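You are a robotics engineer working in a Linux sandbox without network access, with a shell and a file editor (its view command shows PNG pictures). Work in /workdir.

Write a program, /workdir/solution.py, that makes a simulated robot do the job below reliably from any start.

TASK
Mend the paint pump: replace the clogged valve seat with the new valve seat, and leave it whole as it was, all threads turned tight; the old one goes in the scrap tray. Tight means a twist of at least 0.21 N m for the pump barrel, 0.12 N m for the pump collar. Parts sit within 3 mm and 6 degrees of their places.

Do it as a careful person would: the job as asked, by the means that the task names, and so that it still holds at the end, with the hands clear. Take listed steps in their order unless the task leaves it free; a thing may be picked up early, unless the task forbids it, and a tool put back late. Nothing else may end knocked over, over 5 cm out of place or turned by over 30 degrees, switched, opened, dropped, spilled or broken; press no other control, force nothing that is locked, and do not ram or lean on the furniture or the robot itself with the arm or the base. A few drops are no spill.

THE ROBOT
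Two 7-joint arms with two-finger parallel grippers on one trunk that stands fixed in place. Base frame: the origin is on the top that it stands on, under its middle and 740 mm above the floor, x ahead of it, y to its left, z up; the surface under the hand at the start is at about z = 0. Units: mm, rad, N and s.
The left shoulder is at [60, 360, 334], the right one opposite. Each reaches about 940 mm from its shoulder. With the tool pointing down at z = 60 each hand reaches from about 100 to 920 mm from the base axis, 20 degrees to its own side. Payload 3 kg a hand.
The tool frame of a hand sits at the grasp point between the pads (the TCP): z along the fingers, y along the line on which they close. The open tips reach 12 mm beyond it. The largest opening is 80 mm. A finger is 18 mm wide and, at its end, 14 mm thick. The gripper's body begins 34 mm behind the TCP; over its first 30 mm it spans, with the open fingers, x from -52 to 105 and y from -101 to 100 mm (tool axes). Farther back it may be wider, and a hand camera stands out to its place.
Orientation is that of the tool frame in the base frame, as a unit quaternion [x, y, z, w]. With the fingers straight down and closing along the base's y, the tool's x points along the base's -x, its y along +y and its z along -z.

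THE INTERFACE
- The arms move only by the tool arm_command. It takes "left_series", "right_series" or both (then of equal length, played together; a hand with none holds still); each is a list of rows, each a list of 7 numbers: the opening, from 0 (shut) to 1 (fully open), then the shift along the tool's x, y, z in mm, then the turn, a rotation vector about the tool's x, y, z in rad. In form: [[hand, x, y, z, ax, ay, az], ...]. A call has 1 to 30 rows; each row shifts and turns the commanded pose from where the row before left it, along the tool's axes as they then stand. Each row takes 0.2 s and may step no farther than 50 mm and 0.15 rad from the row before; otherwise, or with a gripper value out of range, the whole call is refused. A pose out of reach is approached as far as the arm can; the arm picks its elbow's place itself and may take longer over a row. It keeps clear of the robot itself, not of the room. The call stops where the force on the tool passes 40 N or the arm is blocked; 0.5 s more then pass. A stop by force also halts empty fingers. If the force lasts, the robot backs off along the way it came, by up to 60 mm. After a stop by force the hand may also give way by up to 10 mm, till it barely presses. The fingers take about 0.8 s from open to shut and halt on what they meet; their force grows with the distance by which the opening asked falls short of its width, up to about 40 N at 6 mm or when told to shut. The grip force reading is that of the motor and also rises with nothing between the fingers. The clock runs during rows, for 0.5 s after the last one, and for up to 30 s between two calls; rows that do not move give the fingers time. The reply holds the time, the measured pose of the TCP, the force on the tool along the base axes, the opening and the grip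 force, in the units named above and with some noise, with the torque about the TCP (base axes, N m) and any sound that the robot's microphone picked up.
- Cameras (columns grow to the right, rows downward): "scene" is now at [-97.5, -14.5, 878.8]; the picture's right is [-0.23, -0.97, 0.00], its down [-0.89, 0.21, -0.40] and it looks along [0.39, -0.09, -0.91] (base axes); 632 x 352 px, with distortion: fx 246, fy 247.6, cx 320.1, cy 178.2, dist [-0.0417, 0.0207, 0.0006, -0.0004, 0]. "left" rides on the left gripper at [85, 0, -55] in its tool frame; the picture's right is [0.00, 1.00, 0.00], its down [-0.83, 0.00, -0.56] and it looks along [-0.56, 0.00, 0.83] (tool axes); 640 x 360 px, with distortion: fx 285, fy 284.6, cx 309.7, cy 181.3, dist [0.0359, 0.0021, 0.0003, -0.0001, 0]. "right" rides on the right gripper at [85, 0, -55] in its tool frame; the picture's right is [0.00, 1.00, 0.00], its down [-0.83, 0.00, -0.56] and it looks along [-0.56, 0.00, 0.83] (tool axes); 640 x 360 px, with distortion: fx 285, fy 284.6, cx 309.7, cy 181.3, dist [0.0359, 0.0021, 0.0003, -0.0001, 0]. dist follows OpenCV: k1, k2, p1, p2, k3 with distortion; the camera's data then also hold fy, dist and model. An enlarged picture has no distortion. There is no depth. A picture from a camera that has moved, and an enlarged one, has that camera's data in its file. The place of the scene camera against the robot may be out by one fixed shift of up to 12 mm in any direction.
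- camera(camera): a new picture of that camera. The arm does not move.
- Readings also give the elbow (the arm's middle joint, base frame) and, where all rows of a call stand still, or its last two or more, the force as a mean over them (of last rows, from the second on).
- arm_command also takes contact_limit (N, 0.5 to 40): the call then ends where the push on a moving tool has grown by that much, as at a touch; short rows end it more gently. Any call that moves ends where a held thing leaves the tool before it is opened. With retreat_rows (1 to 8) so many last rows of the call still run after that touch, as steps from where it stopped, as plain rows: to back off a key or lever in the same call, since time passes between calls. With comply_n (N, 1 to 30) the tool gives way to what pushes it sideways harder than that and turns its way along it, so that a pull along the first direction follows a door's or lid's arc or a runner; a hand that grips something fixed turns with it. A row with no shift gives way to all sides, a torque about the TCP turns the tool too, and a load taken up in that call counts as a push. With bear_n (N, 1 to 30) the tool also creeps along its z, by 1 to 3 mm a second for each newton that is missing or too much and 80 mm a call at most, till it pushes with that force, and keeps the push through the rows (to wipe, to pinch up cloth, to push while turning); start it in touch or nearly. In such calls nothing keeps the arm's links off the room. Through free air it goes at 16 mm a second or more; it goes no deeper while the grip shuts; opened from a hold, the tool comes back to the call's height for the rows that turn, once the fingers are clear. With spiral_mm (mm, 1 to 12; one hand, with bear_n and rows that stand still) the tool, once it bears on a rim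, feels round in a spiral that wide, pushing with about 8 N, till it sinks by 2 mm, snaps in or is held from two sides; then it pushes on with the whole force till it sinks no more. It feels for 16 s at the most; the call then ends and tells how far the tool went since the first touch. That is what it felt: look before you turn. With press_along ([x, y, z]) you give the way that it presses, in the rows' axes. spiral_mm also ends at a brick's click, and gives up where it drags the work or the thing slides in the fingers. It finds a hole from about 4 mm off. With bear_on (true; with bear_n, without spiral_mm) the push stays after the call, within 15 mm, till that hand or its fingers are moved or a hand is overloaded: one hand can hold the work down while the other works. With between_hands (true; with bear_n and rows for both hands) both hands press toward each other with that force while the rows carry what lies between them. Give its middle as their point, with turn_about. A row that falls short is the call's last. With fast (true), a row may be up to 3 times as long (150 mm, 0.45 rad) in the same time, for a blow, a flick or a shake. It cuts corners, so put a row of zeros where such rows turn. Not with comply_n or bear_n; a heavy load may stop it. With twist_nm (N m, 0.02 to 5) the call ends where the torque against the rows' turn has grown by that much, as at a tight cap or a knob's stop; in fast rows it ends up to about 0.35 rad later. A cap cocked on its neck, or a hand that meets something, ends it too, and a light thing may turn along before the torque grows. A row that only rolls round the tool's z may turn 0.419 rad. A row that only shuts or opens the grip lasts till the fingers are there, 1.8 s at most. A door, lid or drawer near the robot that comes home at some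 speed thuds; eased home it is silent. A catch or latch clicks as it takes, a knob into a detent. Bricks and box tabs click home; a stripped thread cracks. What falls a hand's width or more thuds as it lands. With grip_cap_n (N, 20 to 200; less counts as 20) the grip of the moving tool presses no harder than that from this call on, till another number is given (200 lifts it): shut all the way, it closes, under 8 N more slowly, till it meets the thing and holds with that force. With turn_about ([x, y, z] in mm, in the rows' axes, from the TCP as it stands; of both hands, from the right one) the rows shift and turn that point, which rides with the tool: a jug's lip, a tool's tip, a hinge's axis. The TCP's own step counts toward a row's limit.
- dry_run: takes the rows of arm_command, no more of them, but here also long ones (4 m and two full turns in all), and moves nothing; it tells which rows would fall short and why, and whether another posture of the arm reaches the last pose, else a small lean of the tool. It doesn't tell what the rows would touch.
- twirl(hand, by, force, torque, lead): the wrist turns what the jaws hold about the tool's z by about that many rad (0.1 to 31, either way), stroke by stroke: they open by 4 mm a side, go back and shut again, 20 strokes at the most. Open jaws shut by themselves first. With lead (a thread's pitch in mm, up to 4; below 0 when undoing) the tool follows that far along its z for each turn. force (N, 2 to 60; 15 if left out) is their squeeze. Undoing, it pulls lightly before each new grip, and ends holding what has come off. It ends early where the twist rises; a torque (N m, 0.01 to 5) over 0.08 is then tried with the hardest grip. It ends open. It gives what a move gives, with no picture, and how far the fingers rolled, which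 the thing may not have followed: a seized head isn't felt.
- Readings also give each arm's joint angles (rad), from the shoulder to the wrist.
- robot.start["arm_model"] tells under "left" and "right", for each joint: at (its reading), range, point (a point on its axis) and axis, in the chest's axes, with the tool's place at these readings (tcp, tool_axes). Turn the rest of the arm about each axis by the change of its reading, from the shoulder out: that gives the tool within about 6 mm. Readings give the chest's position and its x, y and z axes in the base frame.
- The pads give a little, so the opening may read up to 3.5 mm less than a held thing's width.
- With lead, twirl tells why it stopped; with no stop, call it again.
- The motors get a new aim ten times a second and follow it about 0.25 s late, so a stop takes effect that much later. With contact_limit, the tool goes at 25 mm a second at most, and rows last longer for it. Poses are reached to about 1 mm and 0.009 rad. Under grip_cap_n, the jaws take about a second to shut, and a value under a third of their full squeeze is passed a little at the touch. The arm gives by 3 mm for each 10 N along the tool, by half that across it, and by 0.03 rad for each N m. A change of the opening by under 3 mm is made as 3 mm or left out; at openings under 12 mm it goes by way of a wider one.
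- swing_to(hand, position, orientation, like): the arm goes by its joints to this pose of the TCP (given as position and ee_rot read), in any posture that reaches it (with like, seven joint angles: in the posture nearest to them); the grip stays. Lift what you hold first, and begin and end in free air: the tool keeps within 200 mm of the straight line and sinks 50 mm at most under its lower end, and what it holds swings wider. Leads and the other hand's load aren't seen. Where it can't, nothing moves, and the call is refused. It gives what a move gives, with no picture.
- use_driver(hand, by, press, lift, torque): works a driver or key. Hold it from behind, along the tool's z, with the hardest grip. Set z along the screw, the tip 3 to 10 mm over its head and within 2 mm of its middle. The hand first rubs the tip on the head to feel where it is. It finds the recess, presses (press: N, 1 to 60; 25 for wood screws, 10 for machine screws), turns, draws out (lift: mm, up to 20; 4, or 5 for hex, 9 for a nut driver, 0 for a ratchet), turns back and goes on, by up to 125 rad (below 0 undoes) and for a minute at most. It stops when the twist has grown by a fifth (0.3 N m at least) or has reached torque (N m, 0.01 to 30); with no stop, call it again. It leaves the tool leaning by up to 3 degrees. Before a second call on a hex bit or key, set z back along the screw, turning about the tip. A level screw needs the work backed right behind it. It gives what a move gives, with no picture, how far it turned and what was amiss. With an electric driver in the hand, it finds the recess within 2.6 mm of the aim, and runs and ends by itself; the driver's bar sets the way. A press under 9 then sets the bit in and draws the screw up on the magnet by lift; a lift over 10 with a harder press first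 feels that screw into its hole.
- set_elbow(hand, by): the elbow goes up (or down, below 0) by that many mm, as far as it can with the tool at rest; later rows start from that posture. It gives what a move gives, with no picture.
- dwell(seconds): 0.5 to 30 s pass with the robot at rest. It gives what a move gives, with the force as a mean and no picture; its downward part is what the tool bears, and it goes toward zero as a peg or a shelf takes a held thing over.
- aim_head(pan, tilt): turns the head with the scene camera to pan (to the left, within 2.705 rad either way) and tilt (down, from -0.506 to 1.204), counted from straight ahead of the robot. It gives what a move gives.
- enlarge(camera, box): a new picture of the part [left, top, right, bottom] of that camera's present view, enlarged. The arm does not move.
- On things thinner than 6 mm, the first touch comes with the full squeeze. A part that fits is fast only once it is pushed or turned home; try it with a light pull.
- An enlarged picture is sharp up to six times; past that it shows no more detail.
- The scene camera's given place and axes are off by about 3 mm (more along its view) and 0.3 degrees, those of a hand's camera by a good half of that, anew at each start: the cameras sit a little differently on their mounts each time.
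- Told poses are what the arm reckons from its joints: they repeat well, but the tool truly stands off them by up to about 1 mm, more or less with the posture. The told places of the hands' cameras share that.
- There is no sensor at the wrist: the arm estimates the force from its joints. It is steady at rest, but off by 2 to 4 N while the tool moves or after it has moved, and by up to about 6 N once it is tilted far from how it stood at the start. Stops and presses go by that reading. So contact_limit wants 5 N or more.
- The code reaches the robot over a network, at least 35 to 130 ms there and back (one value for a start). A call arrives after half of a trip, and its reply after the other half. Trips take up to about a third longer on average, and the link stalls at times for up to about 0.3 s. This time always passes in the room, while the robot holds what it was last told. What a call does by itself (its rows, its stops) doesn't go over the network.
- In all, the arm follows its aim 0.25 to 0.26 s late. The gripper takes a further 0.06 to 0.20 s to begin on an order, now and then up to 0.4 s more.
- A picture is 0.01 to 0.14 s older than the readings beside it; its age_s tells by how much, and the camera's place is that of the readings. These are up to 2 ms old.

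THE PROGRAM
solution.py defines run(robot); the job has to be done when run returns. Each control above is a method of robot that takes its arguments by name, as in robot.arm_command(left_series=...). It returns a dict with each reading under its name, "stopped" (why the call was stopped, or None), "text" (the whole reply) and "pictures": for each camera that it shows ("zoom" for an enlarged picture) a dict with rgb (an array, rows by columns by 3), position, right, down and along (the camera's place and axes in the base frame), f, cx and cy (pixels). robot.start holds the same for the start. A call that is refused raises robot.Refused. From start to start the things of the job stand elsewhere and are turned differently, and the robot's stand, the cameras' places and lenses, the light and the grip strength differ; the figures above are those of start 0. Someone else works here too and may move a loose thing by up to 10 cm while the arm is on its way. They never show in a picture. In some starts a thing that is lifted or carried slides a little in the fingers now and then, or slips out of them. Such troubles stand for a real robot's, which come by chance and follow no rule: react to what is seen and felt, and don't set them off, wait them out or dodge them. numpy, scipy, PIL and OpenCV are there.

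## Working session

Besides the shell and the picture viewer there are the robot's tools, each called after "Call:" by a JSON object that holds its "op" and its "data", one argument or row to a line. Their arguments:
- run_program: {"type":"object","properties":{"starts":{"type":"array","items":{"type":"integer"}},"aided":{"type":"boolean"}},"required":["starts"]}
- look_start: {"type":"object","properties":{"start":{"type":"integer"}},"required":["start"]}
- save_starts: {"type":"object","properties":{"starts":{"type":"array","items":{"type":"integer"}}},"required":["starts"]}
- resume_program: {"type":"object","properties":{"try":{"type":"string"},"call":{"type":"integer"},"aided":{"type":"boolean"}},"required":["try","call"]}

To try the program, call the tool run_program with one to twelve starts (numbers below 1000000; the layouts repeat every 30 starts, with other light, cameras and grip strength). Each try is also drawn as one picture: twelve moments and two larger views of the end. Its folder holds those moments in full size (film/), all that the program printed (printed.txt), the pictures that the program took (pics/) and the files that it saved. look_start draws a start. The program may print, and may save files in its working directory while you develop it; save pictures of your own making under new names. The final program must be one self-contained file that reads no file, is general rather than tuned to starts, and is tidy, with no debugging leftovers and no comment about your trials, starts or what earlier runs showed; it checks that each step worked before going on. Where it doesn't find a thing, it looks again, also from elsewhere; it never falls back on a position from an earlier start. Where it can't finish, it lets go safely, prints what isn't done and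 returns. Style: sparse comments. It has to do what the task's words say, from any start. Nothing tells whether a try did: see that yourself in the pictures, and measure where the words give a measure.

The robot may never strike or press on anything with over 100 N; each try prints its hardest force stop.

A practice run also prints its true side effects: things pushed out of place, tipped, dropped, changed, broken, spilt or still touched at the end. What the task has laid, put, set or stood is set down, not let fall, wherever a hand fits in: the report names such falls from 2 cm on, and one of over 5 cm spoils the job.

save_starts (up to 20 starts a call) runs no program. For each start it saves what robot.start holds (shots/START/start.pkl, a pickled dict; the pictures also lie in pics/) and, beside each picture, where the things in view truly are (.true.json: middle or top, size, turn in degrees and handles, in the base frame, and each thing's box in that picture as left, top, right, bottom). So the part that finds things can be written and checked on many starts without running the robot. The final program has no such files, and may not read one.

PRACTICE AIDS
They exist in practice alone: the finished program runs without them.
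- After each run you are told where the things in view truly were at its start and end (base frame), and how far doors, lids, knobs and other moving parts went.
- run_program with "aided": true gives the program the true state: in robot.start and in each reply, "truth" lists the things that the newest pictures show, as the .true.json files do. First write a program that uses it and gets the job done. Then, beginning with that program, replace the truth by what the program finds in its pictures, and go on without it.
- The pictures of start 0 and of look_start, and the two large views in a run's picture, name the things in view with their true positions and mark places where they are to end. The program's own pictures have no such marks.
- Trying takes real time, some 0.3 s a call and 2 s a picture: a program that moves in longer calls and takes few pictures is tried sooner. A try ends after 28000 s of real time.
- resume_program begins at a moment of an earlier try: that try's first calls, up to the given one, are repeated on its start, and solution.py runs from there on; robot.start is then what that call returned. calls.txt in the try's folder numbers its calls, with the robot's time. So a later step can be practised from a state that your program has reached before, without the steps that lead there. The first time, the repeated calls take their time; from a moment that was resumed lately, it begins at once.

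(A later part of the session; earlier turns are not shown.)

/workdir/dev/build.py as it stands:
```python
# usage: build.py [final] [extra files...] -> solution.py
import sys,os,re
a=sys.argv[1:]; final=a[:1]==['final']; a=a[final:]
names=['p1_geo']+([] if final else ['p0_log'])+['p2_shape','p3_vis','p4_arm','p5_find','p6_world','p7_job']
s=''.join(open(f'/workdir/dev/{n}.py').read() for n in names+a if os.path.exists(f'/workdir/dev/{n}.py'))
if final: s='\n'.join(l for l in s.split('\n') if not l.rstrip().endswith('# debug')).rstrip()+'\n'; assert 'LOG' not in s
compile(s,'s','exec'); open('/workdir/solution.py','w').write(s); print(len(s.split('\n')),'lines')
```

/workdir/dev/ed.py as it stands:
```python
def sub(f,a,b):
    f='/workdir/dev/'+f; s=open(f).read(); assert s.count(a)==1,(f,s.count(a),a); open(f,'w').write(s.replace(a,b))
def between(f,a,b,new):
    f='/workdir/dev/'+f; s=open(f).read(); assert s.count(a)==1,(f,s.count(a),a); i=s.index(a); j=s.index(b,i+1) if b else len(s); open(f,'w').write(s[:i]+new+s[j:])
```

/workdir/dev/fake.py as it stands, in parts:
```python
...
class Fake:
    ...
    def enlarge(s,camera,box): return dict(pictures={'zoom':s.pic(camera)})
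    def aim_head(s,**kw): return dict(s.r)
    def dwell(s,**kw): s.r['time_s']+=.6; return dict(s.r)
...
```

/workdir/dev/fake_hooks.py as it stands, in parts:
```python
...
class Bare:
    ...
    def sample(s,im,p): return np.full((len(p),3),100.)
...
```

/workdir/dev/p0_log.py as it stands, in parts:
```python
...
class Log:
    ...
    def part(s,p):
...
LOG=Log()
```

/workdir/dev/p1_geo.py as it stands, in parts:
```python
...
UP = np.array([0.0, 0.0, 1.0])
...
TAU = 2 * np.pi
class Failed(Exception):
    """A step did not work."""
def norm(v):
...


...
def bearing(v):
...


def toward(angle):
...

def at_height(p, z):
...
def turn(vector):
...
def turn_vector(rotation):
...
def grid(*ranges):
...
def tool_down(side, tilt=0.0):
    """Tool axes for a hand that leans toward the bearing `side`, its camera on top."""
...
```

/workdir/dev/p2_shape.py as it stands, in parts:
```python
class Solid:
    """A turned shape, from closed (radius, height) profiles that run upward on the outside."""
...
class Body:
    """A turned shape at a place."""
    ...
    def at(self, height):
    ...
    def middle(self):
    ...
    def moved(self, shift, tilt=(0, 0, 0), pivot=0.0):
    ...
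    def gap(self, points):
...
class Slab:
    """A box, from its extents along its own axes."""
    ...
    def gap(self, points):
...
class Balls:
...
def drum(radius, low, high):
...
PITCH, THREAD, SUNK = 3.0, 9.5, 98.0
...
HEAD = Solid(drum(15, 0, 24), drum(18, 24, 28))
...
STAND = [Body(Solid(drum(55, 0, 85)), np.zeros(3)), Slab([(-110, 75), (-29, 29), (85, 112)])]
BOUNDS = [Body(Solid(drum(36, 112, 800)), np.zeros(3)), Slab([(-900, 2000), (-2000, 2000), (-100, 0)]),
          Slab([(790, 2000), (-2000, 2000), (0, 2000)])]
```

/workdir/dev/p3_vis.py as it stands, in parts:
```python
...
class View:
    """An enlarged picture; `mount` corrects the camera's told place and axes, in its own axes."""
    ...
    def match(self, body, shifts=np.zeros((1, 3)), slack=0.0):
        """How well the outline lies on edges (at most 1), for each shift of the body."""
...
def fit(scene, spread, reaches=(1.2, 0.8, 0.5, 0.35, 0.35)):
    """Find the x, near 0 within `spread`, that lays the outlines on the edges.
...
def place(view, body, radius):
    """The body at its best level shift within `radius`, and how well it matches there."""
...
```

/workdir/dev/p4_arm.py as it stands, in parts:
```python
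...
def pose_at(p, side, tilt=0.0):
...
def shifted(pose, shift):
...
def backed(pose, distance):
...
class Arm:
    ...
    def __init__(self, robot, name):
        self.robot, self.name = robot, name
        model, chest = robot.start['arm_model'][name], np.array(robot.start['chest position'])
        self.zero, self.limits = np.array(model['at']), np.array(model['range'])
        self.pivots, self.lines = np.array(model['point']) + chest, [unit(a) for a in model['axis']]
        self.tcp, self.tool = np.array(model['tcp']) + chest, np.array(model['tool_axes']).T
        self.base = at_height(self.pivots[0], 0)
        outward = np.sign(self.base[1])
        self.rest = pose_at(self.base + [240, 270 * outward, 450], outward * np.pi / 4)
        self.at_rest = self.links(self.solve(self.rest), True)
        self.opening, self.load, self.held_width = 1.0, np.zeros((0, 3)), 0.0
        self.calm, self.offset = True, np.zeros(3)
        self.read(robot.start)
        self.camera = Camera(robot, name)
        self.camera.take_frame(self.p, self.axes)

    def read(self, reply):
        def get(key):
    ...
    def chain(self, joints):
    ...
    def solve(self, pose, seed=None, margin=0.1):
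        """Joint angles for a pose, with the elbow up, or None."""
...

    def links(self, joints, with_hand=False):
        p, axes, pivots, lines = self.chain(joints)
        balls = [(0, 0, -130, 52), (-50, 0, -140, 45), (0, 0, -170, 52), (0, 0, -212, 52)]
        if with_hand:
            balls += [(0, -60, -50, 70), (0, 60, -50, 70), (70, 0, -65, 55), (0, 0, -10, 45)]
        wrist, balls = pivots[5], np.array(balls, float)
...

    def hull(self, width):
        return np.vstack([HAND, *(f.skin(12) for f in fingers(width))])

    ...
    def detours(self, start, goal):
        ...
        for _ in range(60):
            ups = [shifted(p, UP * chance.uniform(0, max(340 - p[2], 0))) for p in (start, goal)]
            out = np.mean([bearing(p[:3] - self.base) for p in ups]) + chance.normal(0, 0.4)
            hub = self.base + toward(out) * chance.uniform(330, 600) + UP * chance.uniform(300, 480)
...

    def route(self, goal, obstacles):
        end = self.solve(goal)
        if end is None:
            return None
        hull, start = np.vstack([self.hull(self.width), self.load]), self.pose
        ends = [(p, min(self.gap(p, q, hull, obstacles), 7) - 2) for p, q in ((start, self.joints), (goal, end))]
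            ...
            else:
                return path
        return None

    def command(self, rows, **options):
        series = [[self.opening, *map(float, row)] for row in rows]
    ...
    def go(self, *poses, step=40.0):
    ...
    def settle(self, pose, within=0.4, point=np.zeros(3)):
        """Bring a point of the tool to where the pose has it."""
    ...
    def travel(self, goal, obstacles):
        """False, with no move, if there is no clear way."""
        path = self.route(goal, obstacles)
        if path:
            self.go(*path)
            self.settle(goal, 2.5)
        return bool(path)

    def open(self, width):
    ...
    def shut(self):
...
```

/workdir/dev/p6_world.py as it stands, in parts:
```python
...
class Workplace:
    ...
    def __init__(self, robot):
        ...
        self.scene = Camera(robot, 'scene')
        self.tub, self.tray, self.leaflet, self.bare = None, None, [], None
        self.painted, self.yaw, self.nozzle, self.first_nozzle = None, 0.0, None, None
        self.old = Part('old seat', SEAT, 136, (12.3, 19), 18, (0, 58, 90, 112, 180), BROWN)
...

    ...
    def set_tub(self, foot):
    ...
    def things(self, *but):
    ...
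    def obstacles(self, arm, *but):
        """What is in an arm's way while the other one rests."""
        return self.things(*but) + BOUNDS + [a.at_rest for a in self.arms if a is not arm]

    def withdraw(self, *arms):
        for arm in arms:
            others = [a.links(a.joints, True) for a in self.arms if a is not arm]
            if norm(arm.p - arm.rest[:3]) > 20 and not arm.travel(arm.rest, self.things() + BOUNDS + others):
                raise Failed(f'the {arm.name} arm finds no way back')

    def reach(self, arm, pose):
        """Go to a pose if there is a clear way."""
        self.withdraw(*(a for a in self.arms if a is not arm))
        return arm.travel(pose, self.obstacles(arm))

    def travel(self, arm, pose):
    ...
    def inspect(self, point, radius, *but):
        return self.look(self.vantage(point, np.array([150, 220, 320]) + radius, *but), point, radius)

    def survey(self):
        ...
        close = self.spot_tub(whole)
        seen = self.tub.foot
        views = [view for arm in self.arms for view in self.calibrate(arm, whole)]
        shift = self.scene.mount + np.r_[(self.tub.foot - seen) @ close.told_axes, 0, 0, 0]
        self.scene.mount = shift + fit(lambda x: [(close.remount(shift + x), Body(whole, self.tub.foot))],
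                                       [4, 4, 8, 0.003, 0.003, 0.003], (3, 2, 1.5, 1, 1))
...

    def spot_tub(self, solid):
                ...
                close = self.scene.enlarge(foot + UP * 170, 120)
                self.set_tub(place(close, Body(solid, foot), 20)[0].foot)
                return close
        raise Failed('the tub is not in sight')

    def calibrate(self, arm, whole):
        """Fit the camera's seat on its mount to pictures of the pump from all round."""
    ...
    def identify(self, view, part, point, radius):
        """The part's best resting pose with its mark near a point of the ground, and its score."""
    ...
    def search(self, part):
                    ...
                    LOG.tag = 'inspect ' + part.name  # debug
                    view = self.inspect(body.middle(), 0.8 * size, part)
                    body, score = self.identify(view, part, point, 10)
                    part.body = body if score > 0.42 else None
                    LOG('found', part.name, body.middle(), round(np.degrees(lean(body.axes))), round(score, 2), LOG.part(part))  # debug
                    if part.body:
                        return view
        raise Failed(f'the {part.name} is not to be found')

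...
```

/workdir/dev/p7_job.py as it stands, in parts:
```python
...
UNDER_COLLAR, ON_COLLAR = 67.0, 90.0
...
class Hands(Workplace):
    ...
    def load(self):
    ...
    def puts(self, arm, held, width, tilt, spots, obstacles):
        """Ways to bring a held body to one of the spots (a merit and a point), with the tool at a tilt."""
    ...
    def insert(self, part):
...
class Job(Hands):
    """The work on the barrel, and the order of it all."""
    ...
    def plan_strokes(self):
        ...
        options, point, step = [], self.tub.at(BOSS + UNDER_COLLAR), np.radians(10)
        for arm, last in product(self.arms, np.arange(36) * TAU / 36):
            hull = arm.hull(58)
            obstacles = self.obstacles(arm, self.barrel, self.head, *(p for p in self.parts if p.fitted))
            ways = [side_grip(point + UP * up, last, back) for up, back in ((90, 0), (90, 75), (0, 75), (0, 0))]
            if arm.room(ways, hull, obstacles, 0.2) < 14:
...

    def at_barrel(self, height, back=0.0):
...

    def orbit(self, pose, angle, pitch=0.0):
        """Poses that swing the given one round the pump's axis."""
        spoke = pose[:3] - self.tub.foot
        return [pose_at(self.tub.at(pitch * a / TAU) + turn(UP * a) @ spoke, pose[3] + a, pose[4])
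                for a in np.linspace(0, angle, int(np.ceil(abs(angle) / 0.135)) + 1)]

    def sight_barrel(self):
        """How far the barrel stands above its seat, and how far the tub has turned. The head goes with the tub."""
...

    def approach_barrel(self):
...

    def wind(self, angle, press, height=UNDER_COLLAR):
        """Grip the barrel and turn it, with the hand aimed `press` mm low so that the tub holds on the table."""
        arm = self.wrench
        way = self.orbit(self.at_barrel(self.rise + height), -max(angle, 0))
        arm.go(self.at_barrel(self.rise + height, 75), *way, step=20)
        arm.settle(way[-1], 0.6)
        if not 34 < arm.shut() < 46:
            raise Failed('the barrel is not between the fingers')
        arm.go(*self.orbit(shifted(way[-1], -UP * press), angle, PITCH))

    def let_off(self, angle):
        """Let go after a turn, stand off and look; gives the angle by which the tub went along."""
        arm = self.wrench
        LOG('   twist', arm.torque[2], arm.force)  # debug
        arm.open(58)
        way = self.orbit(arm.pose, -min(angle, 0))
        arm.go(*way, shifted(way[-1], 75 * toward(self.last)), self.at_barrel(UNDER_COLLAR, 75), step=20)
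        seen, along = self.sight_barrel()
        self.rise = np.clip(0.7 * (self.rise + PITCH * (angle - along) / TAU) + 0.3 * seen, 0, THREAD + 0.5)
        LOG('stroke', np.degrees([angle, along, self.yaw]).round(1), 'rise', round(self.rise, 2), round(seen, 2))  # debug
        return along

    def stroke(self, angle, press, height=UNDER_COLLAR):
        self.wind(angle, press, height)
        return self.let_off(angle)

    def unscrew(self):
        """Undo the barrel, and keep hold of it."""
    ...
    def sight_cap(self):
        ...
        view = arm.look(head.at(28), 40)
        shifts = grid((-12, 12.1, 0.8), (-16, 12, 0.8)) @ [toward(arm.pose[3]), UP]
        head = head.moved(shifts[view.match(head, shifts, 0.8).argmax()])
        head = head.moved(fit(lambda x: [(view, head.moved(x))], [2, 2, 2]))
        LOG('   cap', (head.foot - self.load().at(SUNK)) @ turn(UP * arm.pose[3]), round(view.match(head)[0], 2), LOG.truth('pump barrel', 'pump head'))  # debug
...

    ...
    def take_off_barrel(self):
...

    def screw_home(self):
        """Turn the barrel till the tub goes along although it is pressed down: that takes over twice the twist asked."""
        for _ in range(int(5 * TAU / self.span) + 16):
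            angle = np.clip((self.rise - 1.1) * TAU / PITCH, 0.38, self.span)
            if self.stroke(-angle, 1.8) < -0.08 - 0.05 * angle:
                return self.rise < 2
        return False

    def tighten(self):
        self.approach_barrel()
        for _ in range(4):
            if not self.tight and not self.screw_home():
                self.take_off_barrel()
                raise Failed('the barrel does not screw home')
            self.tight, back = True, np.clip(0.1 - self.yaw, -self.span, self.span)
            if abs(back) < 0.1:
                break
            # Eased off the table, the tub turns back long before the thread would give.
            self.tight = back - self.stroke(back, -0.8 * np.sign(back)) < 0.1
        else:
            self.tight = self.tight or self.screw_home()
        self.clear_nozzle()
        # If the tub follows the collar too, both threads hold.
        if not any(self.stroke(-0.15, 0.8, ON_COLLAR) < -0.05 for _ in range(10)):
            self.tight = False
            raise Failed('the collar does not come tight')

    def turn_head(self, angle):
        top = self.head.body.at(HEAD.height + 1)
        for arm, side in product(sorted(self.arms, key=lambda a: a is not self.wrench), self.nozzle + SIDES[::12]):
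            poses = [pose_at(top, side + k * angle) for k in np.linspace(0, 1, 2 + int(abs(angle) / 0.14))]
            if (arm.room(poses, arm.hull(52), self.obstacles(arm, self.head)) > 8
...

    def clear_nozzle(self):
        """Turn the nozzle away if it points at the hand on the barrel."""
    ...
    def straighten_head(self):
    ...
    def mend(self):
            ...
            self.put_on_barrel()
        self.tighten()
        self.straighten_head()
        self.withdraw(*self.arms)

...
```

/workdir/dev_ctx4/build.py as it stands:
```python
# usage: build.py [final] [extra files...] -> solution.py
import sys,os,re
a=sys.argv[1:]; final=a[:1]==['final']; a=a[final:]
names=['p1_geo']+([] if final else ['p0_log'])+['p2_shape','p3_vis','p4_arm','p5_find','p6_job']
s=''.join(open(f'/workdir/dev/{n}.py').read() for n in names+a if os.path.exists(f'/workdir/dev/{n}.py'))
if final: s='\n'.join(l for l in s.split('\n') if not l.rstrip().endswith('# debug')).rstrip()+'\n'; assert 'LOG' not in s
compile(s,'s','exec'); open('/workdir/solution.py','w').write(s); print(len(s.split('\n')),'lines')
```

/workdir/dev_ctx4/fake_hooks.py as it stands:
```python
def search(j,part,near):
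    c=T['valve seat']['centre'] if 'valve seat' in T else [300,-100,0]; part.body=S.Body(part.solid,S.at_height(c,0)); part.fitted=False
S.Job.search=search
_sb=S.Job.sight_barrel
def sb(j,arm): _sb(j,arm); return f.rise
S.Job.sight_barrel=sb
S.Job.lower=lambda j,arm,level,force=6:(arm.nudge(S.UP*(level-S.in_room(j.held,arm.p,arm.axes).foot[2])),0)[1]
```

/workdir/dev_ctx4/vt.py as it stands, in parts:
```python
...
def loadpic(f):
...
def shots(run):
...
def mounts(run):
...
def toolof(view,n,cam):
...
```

View /tmp/m1.png

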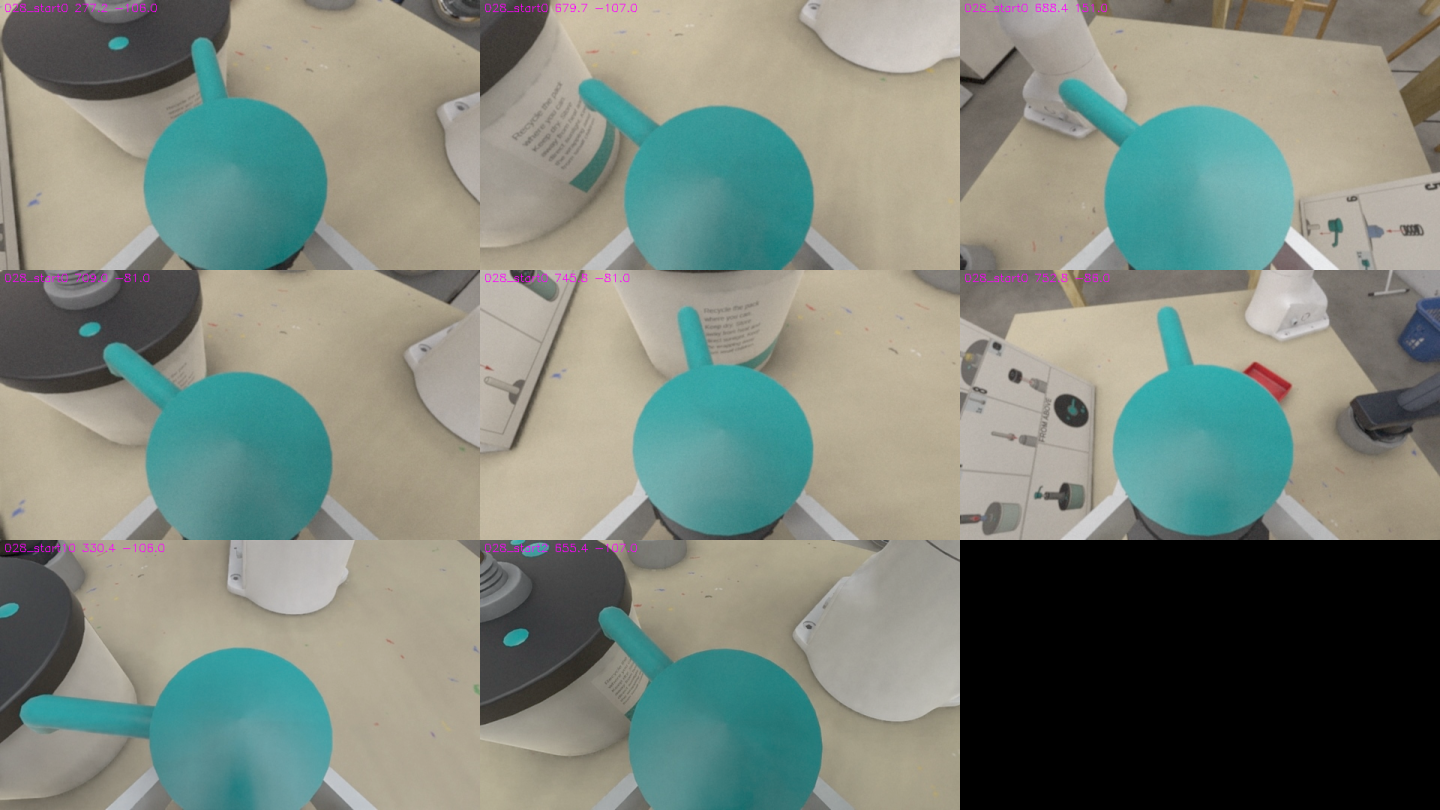

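```bash
cd /workdir
python3 - <<'E'
exec(open('/workdir/dev/ed.py').read())
# --- shapes
sub('p2_shape.py',"""BOUNDS = [Body(Solid(drum(36, 112, 800)), np.zeros(3)), Slab([(-900, 2000), (-2000, 2000), (-100, 0)]),
          Slab([(790, 2000), (-2000, 2000), (0, 2000)])]""","""MAST, TABLE = Body(Solid(drum(36, 112, 800)), np.zeros(3)), Slab([(-900, 2000), (-2000, 2000), (-100, 0)])""")
# --- arm
sub('p4_arm.py',"""        self.at_rest = self.links(self.solve(self.rest), True)
""","""        self.rest_joints = self.solve(self.rest)
        self.at_rest = self.bulk(self.rest_joints)
""")
between('p4_arm.py',"    def links(self, joints, with_hand=False):","    def hull(",'''    def links(self, joints):
        """The wrist and the forearm."""
        p, axes, pivots, lines = self.chain(joints)
        flange = np.array([(0, 0, -130), (-50, 0, -140), (0, 0, -170), (0, 0, -212)]) @ axes.T + p
        wrist = pivots[5] + np.outer([0, 55, -55], lines[5])
        forearm = np.linspace(pivots[5], pivots[3], 6)[1:-1]
        return Balls(np.vstack([flange, wrist, forearm]), np.array([52, 45, 52, 52, 60, 52, 52, 68, 68, 68, 68]))

    def bulk(self, joints):
        """The whole arm, as the other one has to keep clear of it."""
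        (p, axes, pivots, _), links = self.chain(joints), self.links(joints)
        hand = np.array([(0, -60, -50), (0, 60, -50), (70, 0, -65), (0, 0, -10)]) @ axes.T + p
        return Balls(np.vstack([links.centres, hand, pivots[1:4]]), np.r_[links.radii, 70, 70, 55, 45, 140, 110, 110])

''')
sub('p4_arm.py',"""            ups = [shifted(p, UP * chance.uniform(0, max(340 - p[2], 0))) for p in (start, goal)]
""","""            ups = [shifted(p, (UP + chance.uniform(0, 0.5) * np.sin(p[4]) * toward(p[3]))
                           * chance.uniform(0, max(340 - p[2], 0))) for p in (start, goal)]
""")
sub('p4_arm.py',"""    def route(self, goal, obstacles):
        end = self.solve(goal)
        if end is None:
            return None
""","""    def routes(self, goal, obstacles):
        end = self.solve(goal)
        if end is None:
            return
""")
sub('p4_arm.py',"""            else:
                return path
        return None
""","""            else:
                yield path

    def can_follow(self, path):
        p, axes, rows = self.p, self.axes, []
        for pose in path[::-1 - len(path) // 30][::-1]:
            ahead = tool_down(*pose[3:])
            rows.append([self.opening, *map(float, np.r_[(pose[:3] - p) @ axes, turn_vector(axes.T @ ahead)])])
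            p, axes = pose[:3], ahead
        text = self.robot.dry_run(**{self.name + '_series': rows})['text']
        if 'fall short' in text: LOG('DRY', path[-1], text[:200])  # debug
        return 'fall short' not in text
""")
sub('p4_arm.py',"""        path = self.route(goal, obstacles)
        if path:
            self.go(*path)
            self.settle(goal, 2.5)
        return bool(path)
""","""        path = next(filter(self.can_follow, islice(self.routes(goal, obstacles), 8)), None)
        if path:
            self.go(*path)
            self.settle(goal, 2.5)
        return bool(path)

    def tuck_elbow(self):
        if self.joints[2] > 0.1:
            turned = Rotation.from_matrix(tool_down(*self.rest[3:])).as_quat()
            self.read(self.robot.swing_to(hand=self.name, position=self.rest[:3].tolist(), orientation=turned.tolist(),
                                          like=self.rest_joints.tolist()))
            LOG('   tuck', self.name, self.joints, self.p)  # debug
""")
# --- world
sub('p6_world.py',"""        self.tub, self.tray, self.leaflet, self.bare = None, None, [], None
""","""        self.tub, self.tub_place, self.tray, self.leaflet, self.bare = None, None, None, [], None
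        self.bounds = [MAST, TABLE]
""")
sub('p6_world.py',"return self.things(*but) + BOUNDS + [a.at_rest","return self.things(*but) + self.bounds + [a.at_rest")
between('p6_world.py',"    def withdraw(self, *arms):","    def reach(",'''    def withdraw(self, *arms):
        for arm in arms:
            if norm(arm.p - arm.rest[:3]) > 20:
                others = [a.bulk(a.joints) for a in self.arms if a is not arm]
                if not arm.travel(arm.rest, self.things() + self.bounds + others):
                    raise Failed(f'the {arm.name} arm finds no way back')
                arm.tuck_elbow()

''')
sub('p6_world.py',"""                self.set_tub(place(close, Body(solid, foot), 20)[0].foot)
                return close
""","""                before = self.tub
                self.set_tub(place(close, Body(solid, foot), 20)[0].foot)
                if before is None or norm(self.tub.foot - before.foot) > 20:
                    self.tub_place = self.tub.foot
                if before is None:
                    # The arms keep out of the room behind the work.
                    self.bounds.append(Slab([(400, 2000), (-2000, 2000), (0, 2000)], self.tub.foot))
                return close
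""")
sub('p6_world.py',"""        seen = self.tub.foot
        views = [view for arm in self.arms for view in self.calibrate(arm, whole)]
""","""        seen = self.tub.foot
        views = [view for arm in self.arms for view in self.calibrate(arm, whole)]
        self.tub_place = self.tub.foot
""")
sub('p6_world.py',"np.array([150, 220, 320]) + radius","np.array([150, 220, 320, 420]) + radius")
sub('p6_world.py',"""                    view = self.inspect(body.middle(), 0.8 * size, part)
                    body, score = self.identify(view, part, point, 10)
                    part.body = body if score > 0.42 else None
""","""                    view = self.inspect(body.middle(), 0.8 * size, part)
                    close = self.identify(view, part, point, 10)
                    if close[1] > score - 0.2 or score < 0.7:
                        body, score = close
                    part.body = body if score > 0.45 else None
""")
# --- job
sub('p7_job.py',"""        for arm, last in product(self.arms, np.arange(36) * TAU / 36):
            hull = arm.hull(58)
            obstacles = self.obstacles(arm, self.barrel, self.head, *(p for p in self.parts if p.fitted))
""","""        for arm, last in product(self.arms, np.arange(36) * TAU / 36):
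            hull, obstacles = arm.hull(58), self.obstacles(arm, *self.parts)
""")
between('p7_job.py',"    def orbit(self, pose, angle, pitch=0.0):","    def sight_barrel(",'''    def orbit(self, pose, angle, pitch=0.0):
        """Poses that swing the given one round the pump's axis; slowly if they follow the thread."""
        spoke = pose[:3] - self.tub.foot
        return [pose_at(self.tub.at(pitch * a / TAU) + turn(UP * a) @ spoke, pose[3] + a, pose[4])
                for a in np.linspace(0, angle, int(np.ceil(abs(angle) / (0.092 if pitch else 0.135))) + 1)]

''')
between('p7_job.py',"    def wind(self, angle, press, height=UNDER_COLLAR):","        seen, along = self.sight_barrel()\n        self.rise = np",'''    def wind(self, angle, press, height=UNDER_COLLAR):
        """Grip the barrel and turn it, with the hand aimed `press` mm low so that the tub holds on the table.

        On the way the hand draws the tub toward its place; the whole way if it eases the tub off the table.
        """
        arm = self.wrench
        way = self.orbit(self.at_barrel(self.rise + height), -max(angle, 0))
        arm.go(self.at_barrel(self.rise + height, 75), *way, step=20)
        arm.settle(way[-1], 0.6)
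        before = arm.p
        if not 34 < arm.shut() < 46:
            raise Failed('the barrel is not between the fingers')
        give, draw = at_height(arm.p - before, 0), self.tub_place - self.tub.foot
        draw *= (1 if press < 0 else min(0.6, 0.4 * abs(angle))) * 25 / max(25, norm(draw))
        way = self.orbit(shifted(way[-1], -UP * press), angle, PITCH)
        LOG('   give', give[:2], 'draw', draw[:2])  # debug
        arm.go(*(shifted(pose, 2 * give + k * draw) for pose, k in zip(way, np.linspace(0, 1, len(way)))), step=3)

    def let_off(self, angle):
        """Let go after a turn, stand off and look; gives the angle by which the tub went along."""
        arm = self.wrench
        LOG('   twist', arm.torque[2], arm.force)  # debug
        arm.open(58)
        self.set_tub(at_height(backed(arm.pose, -3), 0))
        way = self.orbit(arm.pose, -min(angle, 0))
        arm.go(*way, shifted(way[-1], 75 * toward(self.last)), self.at_barrel(UNDER_COLLAR, 75), step=20)
''')
between('p7_job.py',"        shifts = grid((-12, 12.1, 0.8), (-16, 12, 0.8))","        head = head.moved(fit(",'''        head, _ = max((place(view, head.moved(UP * z), 10) for z in range(-16, 11, 2)), key=lambda t: t[1])
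''')
between('p7_job.py',"    def screw_home(self):","    def turn_head(",'''    def screw_home(self):
        """Turn the barrel till the tub goes along although it is pressed down: that takes twice the twist asked."""
        followed = 0.0
        for _ in range(int(5 * TAU / self.span) + 16):
            angle = np.clip((self.rise - 1.1) * TAU / PITCH, 0.35, self.span)
            along = -self.stroke(-angle, 1.8)
            followed = (followed + along) * (along > 0.1 * angle)
            if followed > max(0.08, 0.2 * angle):
                if self.rise < 2.2:
                    return
                break
        self.take_off_barrel()
        raise Failed('the barrel does not screw home')

    def tighten(self):
        self.approach_barrel()
        self.screw_home()
        for _ in range(4):
            # Eased off the table, the tub turns back before the thread gives.
            back = np.clip(0.18 - self.yaw, -self.span, self.span)
            if abs(back) < 0.1 and norm(self.tub.foot - self.tub_place) < 15:
                break
            if back - self.stroke(back, -0.8) > 0.25:
                self.screw_home()
        self.clear_nozzle()
        if not any(self.stroke(-0.15, 0.8, ON_COLLAR) < -0.05 for _ in range(10)):
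            raise Failed('the collar does not come tight')
        self.screw_home()
        self.tight = True

''')
sub('p7_job.py',"""        self.tighten()
        self.straighten_head()""","""        if not self.tight:
            self.tighten()
        self.straighten_head()""")
sub('fake.py',"    def aim_head(","""    def dry_run(s,**kw): assert all(len(v)<=30 for v in kw.values()); return dict(text='every row is in reach')
    def swing_to(s,hand,position,orientation,like): s.r[hand+'_joint angles']=like; s.A[hand].read(s.r); return dict(s.r)
    def aim_head(""")
E
grep -n "BOUNDS\|\.route(" dev/p*.py dev/fake*.py; python3 dev/build.py; cat dev/fake_hooks.py
python3 - <<'E'
exec(open('/workdir/dev/vt.py').read())
import json
# cap fits
for run,n in (('028_start0',0),('028_start10',10),('028_start2',2),('028_start4',4)):
    S=shots(run); M=mounts(run)
    for s in S:
        if s['tag']=='cap':
            v=View(s['pic'],M[s['cam']]); p,A=toolof(v,n,s['cam']); foot=p+3*A[:,2]+UP*(98-67-1.3); h0=Body(HEAD,foot); t=time.time()
            head,sc=max((place(v,h0.moved(UP*z),10) for z in range(-16,11,2)),key=lambda t:t[1])
            head=head.moved(fit(lambda x:[(v,head.moved(x))],[2,2,2]))
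            print(run,s['t'],round(sc,2),v.match(head)[0].round(2),(head.foot-foot)@turn(UP*(bearing(A[:,1])-np.pi/2)),round(time.time()-t,1))
# bench edge against the tub, all saved starts
for n in range(20):
    v=View(loadpic(f'shots/{n}/pics/000_scene.png'))
    T={t['name']:t for c in ('left','right','scene') for t in json.load(open(f'/workdir/shots/{n}/pics/000_{c}.true.json'))['things']}
    tub=np.array((T.get('paint tub') or T['pump barrel'])['centre']); lf=T['leaflet']['centre']; e=[]
    for y in np.arange(-450,600,50)+tub[1]:
        xs=np.arange(tub[0]+250,tub[0]+600,4.); c=v.sample(v.rgb,np.c_[xs,0*xs+y,0*xs]).mean(1); d=c[:-3]-c[3:]; e.append(xs[d.argmax()]+6-tub[0])
    print(n,tub[:2],np.median(e),end=' | ')
E
```

```text
1951 lines
def search(j,part):
    c=T['valve seat']['centre'] if 'valve seat' in T else [88,-7,0]; part.body=S.Body(part.solid,S.at_height(c,0)); part.fitted=False
    j.inspect(part.body.middle(),32,part)
S.Job.search=search
S.on_axis=lambda v,b,r,p:(b.moved(S.UP*(f.rise if b.solid is S.BARREL else 0)),.8)
S.lid_turn=lambda a,b:f.yaw
S.Job.lower=lambda j,level,past,force:(j.hand.nudge(S.UP*(level-j.load().foot[2])),0)[1]
S.Job.bare_spots0=S.Job.bare_spots
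class Bare:
    rgb=None
    def sample(s,im,p): return np.full((len(p),3),100.)
    def sees(s,p): return np.ones(len(p),bool)
def bs(j,m): j.bare=Bare(); return j.bare_spots0(m)
S.Job.bare_spots=bs
_m=S.View.mask
S.View.mask=lambda v,c:np.ones(v.rgb.shape[:2],np.float32) if c is S.RED else _m(v,c)
S.Arm.centre_fingers=lambda a:None
S.nozzle_heading=lambda v,h:getattr(f.job,'nozzle',None) or -np.pi/2+f.yaw+(0.1 if f.job.tight and not hasattr(f,'once') and not setattr(f,'once',1) else 0)
028_start0 277.2 0.76 0.92 [-0.49  0.2   2.83] 0.3
028_start0 679.7 0.68 0.93 [2.05 1.15 2.86] 0.3
028_start0 688.4 0.63 0.91 [2.17 0.88 2.88] 0.3
028_start0 709.0 0.63 0.86 [0.72 1.16 2.8 ] 0.3
028_start0 745.8 0.88 0.92 [-1.32  1.64  2.74] 0.3
028_start0 752.8 0.88 0.91 [-1.56  1.63  2.71] 0.3
028_start10 330.4 0.92 0.92 [ 2.65 -0.98  2.1 ] 0.3
028_start2 655.4 0.67 0.88 [1.55 0.1  2.86] 0.2
028_start4 524.7 0.62 0.91 [0.37 0.05 0.82] 0.3
028_start4 869.4 0.68 0.92 [ 1.13 -0.7   0.78] 0.3
028_start4 876.2 0.65 0.9 [ 0.88 -0.48  0.78] 0.2
0 [350. 100.] 404.0 | 1 [300.  50.] 416.0 | 2 [250. 100.] 412.0 | 3 [350. 150.] 408.0 | 4 [300. 150.] 428.0 | 5 [350. 100.] 408.0 | 6 [300. 150.] 424.0 | 7 [350. 150.] 404.0 | 8 [350. 100.] 412.0 | 9 [350. 100.] 416.0 | 10 [200. 100.] 404.0 | 11 [300. 100.] 416.0 | 12 [300. 150.] 420.0 | 13 [350. 150.] 432.0 | 14 [300. 150.] 428.0 | 15 [350. 100.] 416.0 | 16 [250. 100.] 416.0 | 17 [300. 150.] 416.0 | 18 [300. 150.] 416.0 | 19 [350. 150.] 420.0 | 
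```

```bash
cd /workdir && nproc && OMP_NUM_THREADS=1 timeout 560 python3 dev/fake.py $(seq 0 19) | cut -c1-330
```

```text
2
Done: the new seat is fitted, the threads are tight and the old seat is in the tray.
0 ok calls 251 sim 599 cpu 20 strokes l [ 80 150] parking [350 270] 600 cag l [60 0 0] pop l [60 0 0] old l [60 0 0] new l [30 0 0] pop l [30 0 0] cag l [30 0 0] barrel l [60 65]
Done: the new seat is fitted, the threads are tight and the old seat is in the tray.
1 ok calls 255 sim 622 cpu 25 strokes l [ 70 150] parking [350 210] 700 cag l [45 0 0] pop l [45 0 0] old l [30 0 0] new l [165 -26 -26] pop l  cag l  barrel l [70 65]
Done: the new seat is fitted, the threads are tight and the old seat is in the tray.
2 ok calls 259 sim 655 cpu 25 strokes l [ 50 150] parking [260 270] 300 cag r  pop r  old r  new r [315 41 41] LE there is no room to set the new seat down ['mend:1876', 'insert:1530', 'fetch:1507', 'carry:1437'] strokes l [ 50 150] pop r  cag r  barrel l [30 65]
3 ok calls 254 sim 616 cpu 19 strokes l [ 70 150] parking [350 330] 700 cag l [75 0 0] pop l [60 0 0] old l [60 0 0] new l [135 -9 -9] pop l [60 0 0] cag l [60 0 0] barrel l [70 65]
Done: the new seat is fitted, the threads are tight and the old seat is in the tray.
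Done: the new seat is fitted, the threads are tight and the old seat is in the tray.
Done: the new seat is fitted, the threads are tight and the old seat is in the tray.
4 ok calls 466 sim 949 cpu 29 strokes l [60 40] parking [410 270] 600 cag r  pop r  old l [345 9 9] new l [240 41 41] pop r  cag r  barrel l [60 65]
5 ok calls 253 sim 616 cpu 18 strokes l [ 80 150] parking [440 240] 800 cag l [60 0 0] pop l [60 0 0] old l [60 0 0] new l [165 0 0] pop l [195 0 0] cag l [195 0 0] barrel l [80 65]
6 ok calls 257 sim 634 cpu 19 strokes l [ 60 150] parking [410 270] 600 cag r  pop r  old r [0 9 9] new r [30 -9 -9] pop r  cag r  barrel l [60 65]
Done: the new seat is fitted, the threads are tight and the old seat is in the tray.
Done: the new seat is fitted, the threads are tight and the old seat is in the tray.
7 ok calls 252 sim 599 cpu 16 strokes l [ 70 150] parking [470 270] 700 cag l [75 0 0] pop l [60 0 0] old l [60 0 0] new l [45 0 0] pop l [45 0 0] cag l [45 0 0] barrel l [70 65]
8 ok calls 254 sim 622 cpu 18 strokes l [ 80 150] parking [440 240] 800 cag l [60 0 0] pop l [60 0 0] old l [60 0 0] new r [30 -9 -9] pop r [30 0 0] cag r [30 0 0] barrel l [80 65]
Done: the new seat is fitted, the threads are tight and the old seat is in the tray.
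Done: the new seat is fitted, the threads are tight and the old seat is in the tray.
9 ok calls 251 sim 601 cpu 17 strokes l [ 80 150] parking [470 210] 800 cag l [60 0 0] pop l [60 0 0] old l [60 0 0] new l [15 0 0] pop l [15 0 0] cag l [15 0 0] barrel l [80 65]
Done: the new seat is fitted, the threads are tight and the old seat is in the tray.
Done: the new seat is fitted, the threads are tight and the old seat is in the tray.
10 ok calls 269 sim 670 cpu 29 strokes r [ 50 140] parking [290 300] -400 cag r [330 0 0] pop r [330 0 0] old l [240 26 26] new l [285 34 34] pop r [330 0 0] cag r [330 0 0] barrel r [-40 65]
11 ok calls 255 sim 618 cpu 19 strokes l [ 60 150] parking [290 270] 400 cag l [45 0 0] pop l [45 0 0] old l [ 30 -17 -17] new l [135 0 0] pop l [240 0 0] cag l [225 0 0] barrel l [40 65]
12 ok calls 260 sim 646 cpu 19 strokes l [ 60 150] parking [380 300] 600 cag r  pop r  old l [345 9 9] new r [30 0 0] pop r  cag r  barrel l [60 65]
Done: the new seat is fitted, the threads are tight and the old seat is in the tray.
Done: the new seat is fitted, the threads are tight and the old seat is in the tray.
13 ok calls 252 sim 600 cpu 18 strokes l [ 70 150] parking [440 300] 700 cag l [75 0 0] pop l [60 0 0] old l [60 9 9] new l  pop l [15 0 0] cag l [15 0 0] barrel l [70 65]
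Done: the new seat is fitted, the threads are tight and the old seat is in the tray.
14 ok calls 347 sim 781 cpu 25 strokes l [60 70] parking [410 270] 600 cag r  pop r  old l [345 9 9] new r [ 0 -9 -9] pop r  cag r  barrel l [60 65]
15 ok calls 251 sim 598 cpu 18 strokes l [ 80 150] parking [470 210] 800 cag l [60 0 0] pop l [60 0 0] old l [60 0 0] new l [45 0 0] pop l [45 0 0] cag l [45 0 0] barrel l [80 65]
Done: the new seat is fitted, the threads are tight and the old seat is in the tray.
Done: the new seat is fitted, the threads are tight and the old seat is in the tray.
16 ok calls 259 sim 650 cpu 21 strokes l [ 50 150] parking [410 150] 700 cag r  pop r  old l [345 9 9] new r [30 0 0] pop r  cag r  barrel l [70 65]
17 ok calls 256 sim 620 cpu 17 strokes l [ 60 150] parking [380 300] 600 cag r  pop r  old r [0 9 9] new r [330 0 0] pop r [330 0 0] cag r [330 0 0] barrel l [60 65]
Done: the new seat is fitted, the threads are tight and the old seat is in the tray.
Done: the new seat is fitted, the threads are tight and the old seat is in the tray.
Done: the new seat is fitted, the threads are tight and the old seat is in the tray.
18 ok calls 262 sim 658 cpu 21 strokes l [ 60 150] parking [410 270] 600 cag r  pop r  old l [345 9 9] new l [ 90 -26 -26] pop r  cag r  barrel l [60 65]
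19 ok calls 252 sim 601 cpu 17 strokes l [ 70 150] parking [470 270] 700 cag l [75 0 0] pop l [60 0 0] old l [60 0 0] new l [30 0 0] pop l [30 0 0] cag l [30 0 0] barrel l [70 65]
```

```bash
cd /workdir && cat > /tmp/dbg.py <<'E'
import sys; sys.path.insert(0,'/workdir/dev'); import fake, numpy as np
S=fake.S
v0=S.Job.vantage
def vantage(j,point,d,*but):
    a=v0(j,point,d,*but); print('vantage',point.round(),d,a and (a.name,a.pose.round(1))); return a
S.Job.vantage=vantage
c0=S.Job.carry
def carry(j,spots,height,tilt):
    try: return c0(j,spots,height,tilt)
    except S.Failed:
        arm=j.hand; ob=j.obstacles(arm)
        opts=list(j.puts(arm,j.held,arm.width,tilt,spots,ob)); print('opts',[(round(o[0]),round(np.degrees(o[2]))) for o in opts], arm.pose, arm.joints)
        hull=np.vstack([arm.hull(arm.width),arm.load])
        print('start gaps',[(i,type(o).__name__,round(arm.gap(arm.pose,arm.joints,hull,[o]))) for i,o in enumerate(ob)])
        q=arm.joints
        for dz in range(0,300,30):
            p=S.shifted(arm.pose,S.UP*dz); q=arm.solve(p,q,0.03)
            if q is None: print(dz,'no ik'); break
            print(dz,q.round(2),min((round(arm.gap(p,q,hull,[o])),i) for i,o in enumerate(ob)))
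        raise
S.Job.carry=carry
print(fake.one(int(sys.argv[1])))
E
OMP_NUM_THREADS=1 python3 /tmp/dbg.py 2
```

```text
vantage [88. -7. 10.] [182 252 352 452] ('right', array([234.7, -91.2, 329.8,  -3.7,  -0. ]))
opts [(7, 195), (9, 210), (10, 225)] [108.67 -27.67  58.84  -0.79   0.72] [ 1.27  0.15 -0.01  2.81  1.85  0.66  0.26]
start gaps [(0, 'Body', 242), (1, 'Body', 44), (2, 'Body', 34), (3, 'Slab', 26), (4, 'Slab', 210), (5, 'Slab', 208), (6, 'Slab', 265), (7, 'Body', 220), (8, 'Body', 225), (9, 'Body', 90), (10, 'Body', 115), (11, 'Body', 117), (12, 'Body', 97), (13, 'Body', 11), (14, 'Body', 12), (15, 'Slab', 115), (16, 'Slab', 61), (17, 'Slab', 61), (18, 'Slab', 75), (19, 'Slab', 182), (20, 'Body', 33), (21, 'Slab', 32), (22, 'Slab', 391), (23, 'Balls', 237)]
0 [ 1.27  0.15 -0.01  2.81  1.85  0.66  0.26] (11, 13)
30 [1.27 0.02 0.   2.86 1.75 0.63 0.39] (8, 3)
60 [ 1.28 -0.11  0.    2.91  1.64  0.62  0.54] (9, 3)
90 [ 1.28 -0.25  0.01  2.95  1.51  0.62  0.7 ] (3, 1)
120 [ 1.26 -0.38  0.01  2.98  1.36  0.64  0.87] (2, 1)
150 [ 1.24 -0.5   0.02  3.    1.22  0.68  1.03] (-5, 1)
180 [ 1.2  -0.61  0.03  3.    1.11  0.75  1.17] (-7, 1)
210 [ 1.17 -0.71  0.04  2.98  1.01  0.82  1.28] (0, 1)
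240 [ 1.13 -0.78  0.04  2.96  0.94  0.91  1.37] (13, 1)
270 [ 1.11 -0.84  0.05  2.92  0.89  0.98  1.44] (29, 1)
vantage [250. 100. 165.] [205 275 375 475] ('left', array([225.1,  85.1, 279.4,   0.5,   0. ]))
vantage [250. 100. 240.] (230, 270) ('left', array([213. ,  78. , 375. ,   0.5,   0. ]))
vantage [250. 100. 240.] (230, 270) ('left', array([271.1, 137.6, 375. ,  -2.1,   0. ]))
Done: the new seat is fitted, the threads are tight and the old seat is in the tray.
2 ok calls 259 sim 655 cpu 25 strokes l [ 50 150] parking [260 270] 300 cag r  pop r  old r  new r [315 41 41] LE there is no room to set the new seat down ['mend:1876', 'insert:1530', 'fetch:1507', 'carry:9', 'carry:1437'] strokes l [ 50 150] pop r  cag r  barrel l [30 65]
```

```bash
cd /workdir && python3 - <<'E'
exec(open('/workdir/dev/ed.py').read())
between('p4_arm.py',"        for _ in range(60):","            out = np.mean(",'''        for _ in range(200):
            ups = [p + np.r_[max(340 - p[2], 0) * chance.uniform() * np.r_[chance.normal(0, 0.35, 2), 1],
                             chance.normal(0, 0.25), -p[4] * chance.uniform()] for p in (start, goal)]
''')
E
python3 dev/build.py; cat >> /tmp/dbg.py <<'E'
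E
sed -i 's/^print(fake.one/g0=S.Job.grasps\ndef grasps(j,part,spots,rest):\n    o=g0(j,part,spots,rest)\n    if part is j.new: print([(a.name[0],*np.degrees(p[3:]).round().tolist(),a.solve(p).round(1).tolist()) for a,p,*_ in o[:8]])\n    return o\nS.Job.grasps=grasps\nprint(fake.one/' /tmp/dbg.py; for n in 2 4 10; do OMP_NUM_THREADS=1 python3 /tmp/dbg.py $n | grep -v vantage; done
```

```text
1951 lines
[('r', 315.0, 41.0, [1.1, 0.3, 0.2, 2.7, 2.0, 0.6, 0.1]), ('r', 315.0, 47.0, [1.1, 0.3, 0.2, 2.7, 2.0, 0.7, 0.1]), ('l', 315.0, 41.0, [1.3, 0.5, 0.0, 2.4, 0.4, 1.0, 0.2]), ('l', 315.0, 47.0, [1.3, 0.5, 0.0, 2.3, 0.4, 1.1, 0.2]), ('l', 300.0, 47.0, [1.4, 0.5, 0.0, 2.2, 0.3, 1.2, 0.1])]
Done: the new seat is fitted, the threads are tight and the old seat is in the tray.
2 ok calls 254 sim 627 cpu 24 strokes l [ 50 150] parking [260 270] 300 cag r  pop r  old r  new r [315 41 41] pop r [120 0 0] cag r [135 0 0] barrel l [30 65]
[('l', 240.0, 41.0, [1.2, 0.5, -0.1, 2.3, -0.7, 0.9, -0.4]), ('l', 135.0, -9.0, [0.9, 0.4, 0.0, 2.5, 0.0, 0.4, -3.1]), ('r', 135.0, -9.0, [0.8, 0.4, 0.2, 2.5, 0.3, 0.2, -1.8]), ('l', 240.0, 47.0, [1.2, 0.6, -0.1, 2.2, -0.7, 1.0, -0.4]), ('r', 60.0, -17.0, [0.8, 0.5, 0.1, 2.6, 0.1, -0.2, -0.2]), ('l', 240.0, 34.0, [1.1, 0.5, -0.1, 2.3, -0.7, 0.8, -0.4]), ('l', 225.0, 47.0, [1.3, 0.5, -0.1, 2.3, -0.9, 0.9, -0.4])]
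Done: the new seat is fitted, the threads are tight and the old seat is in the tray.
4 ok calls 467 sim 952 cpu 30 strokes l [60 40] parking [410 270] 600 cag r  pop r  old l [345 9 9] new l [240 41 41] pop r  cag r  barrel l [60 65]
10 ERR 25, in grasps | if part is j.new: print([(a.name[0],*np.degrees(p[3:]).round().tolist(),a.solve(p).round(1).tolist()) for a,p,*_ in o[:8]]) | AttributeError: 'NoneType' object has no attribute 'round' calls 115 sim 333 cpu 20 strokes r [ 50 140] parking [290 300] -400 cag r [330 0 0] pop r [330 0 0] old l [240 26 26]
```

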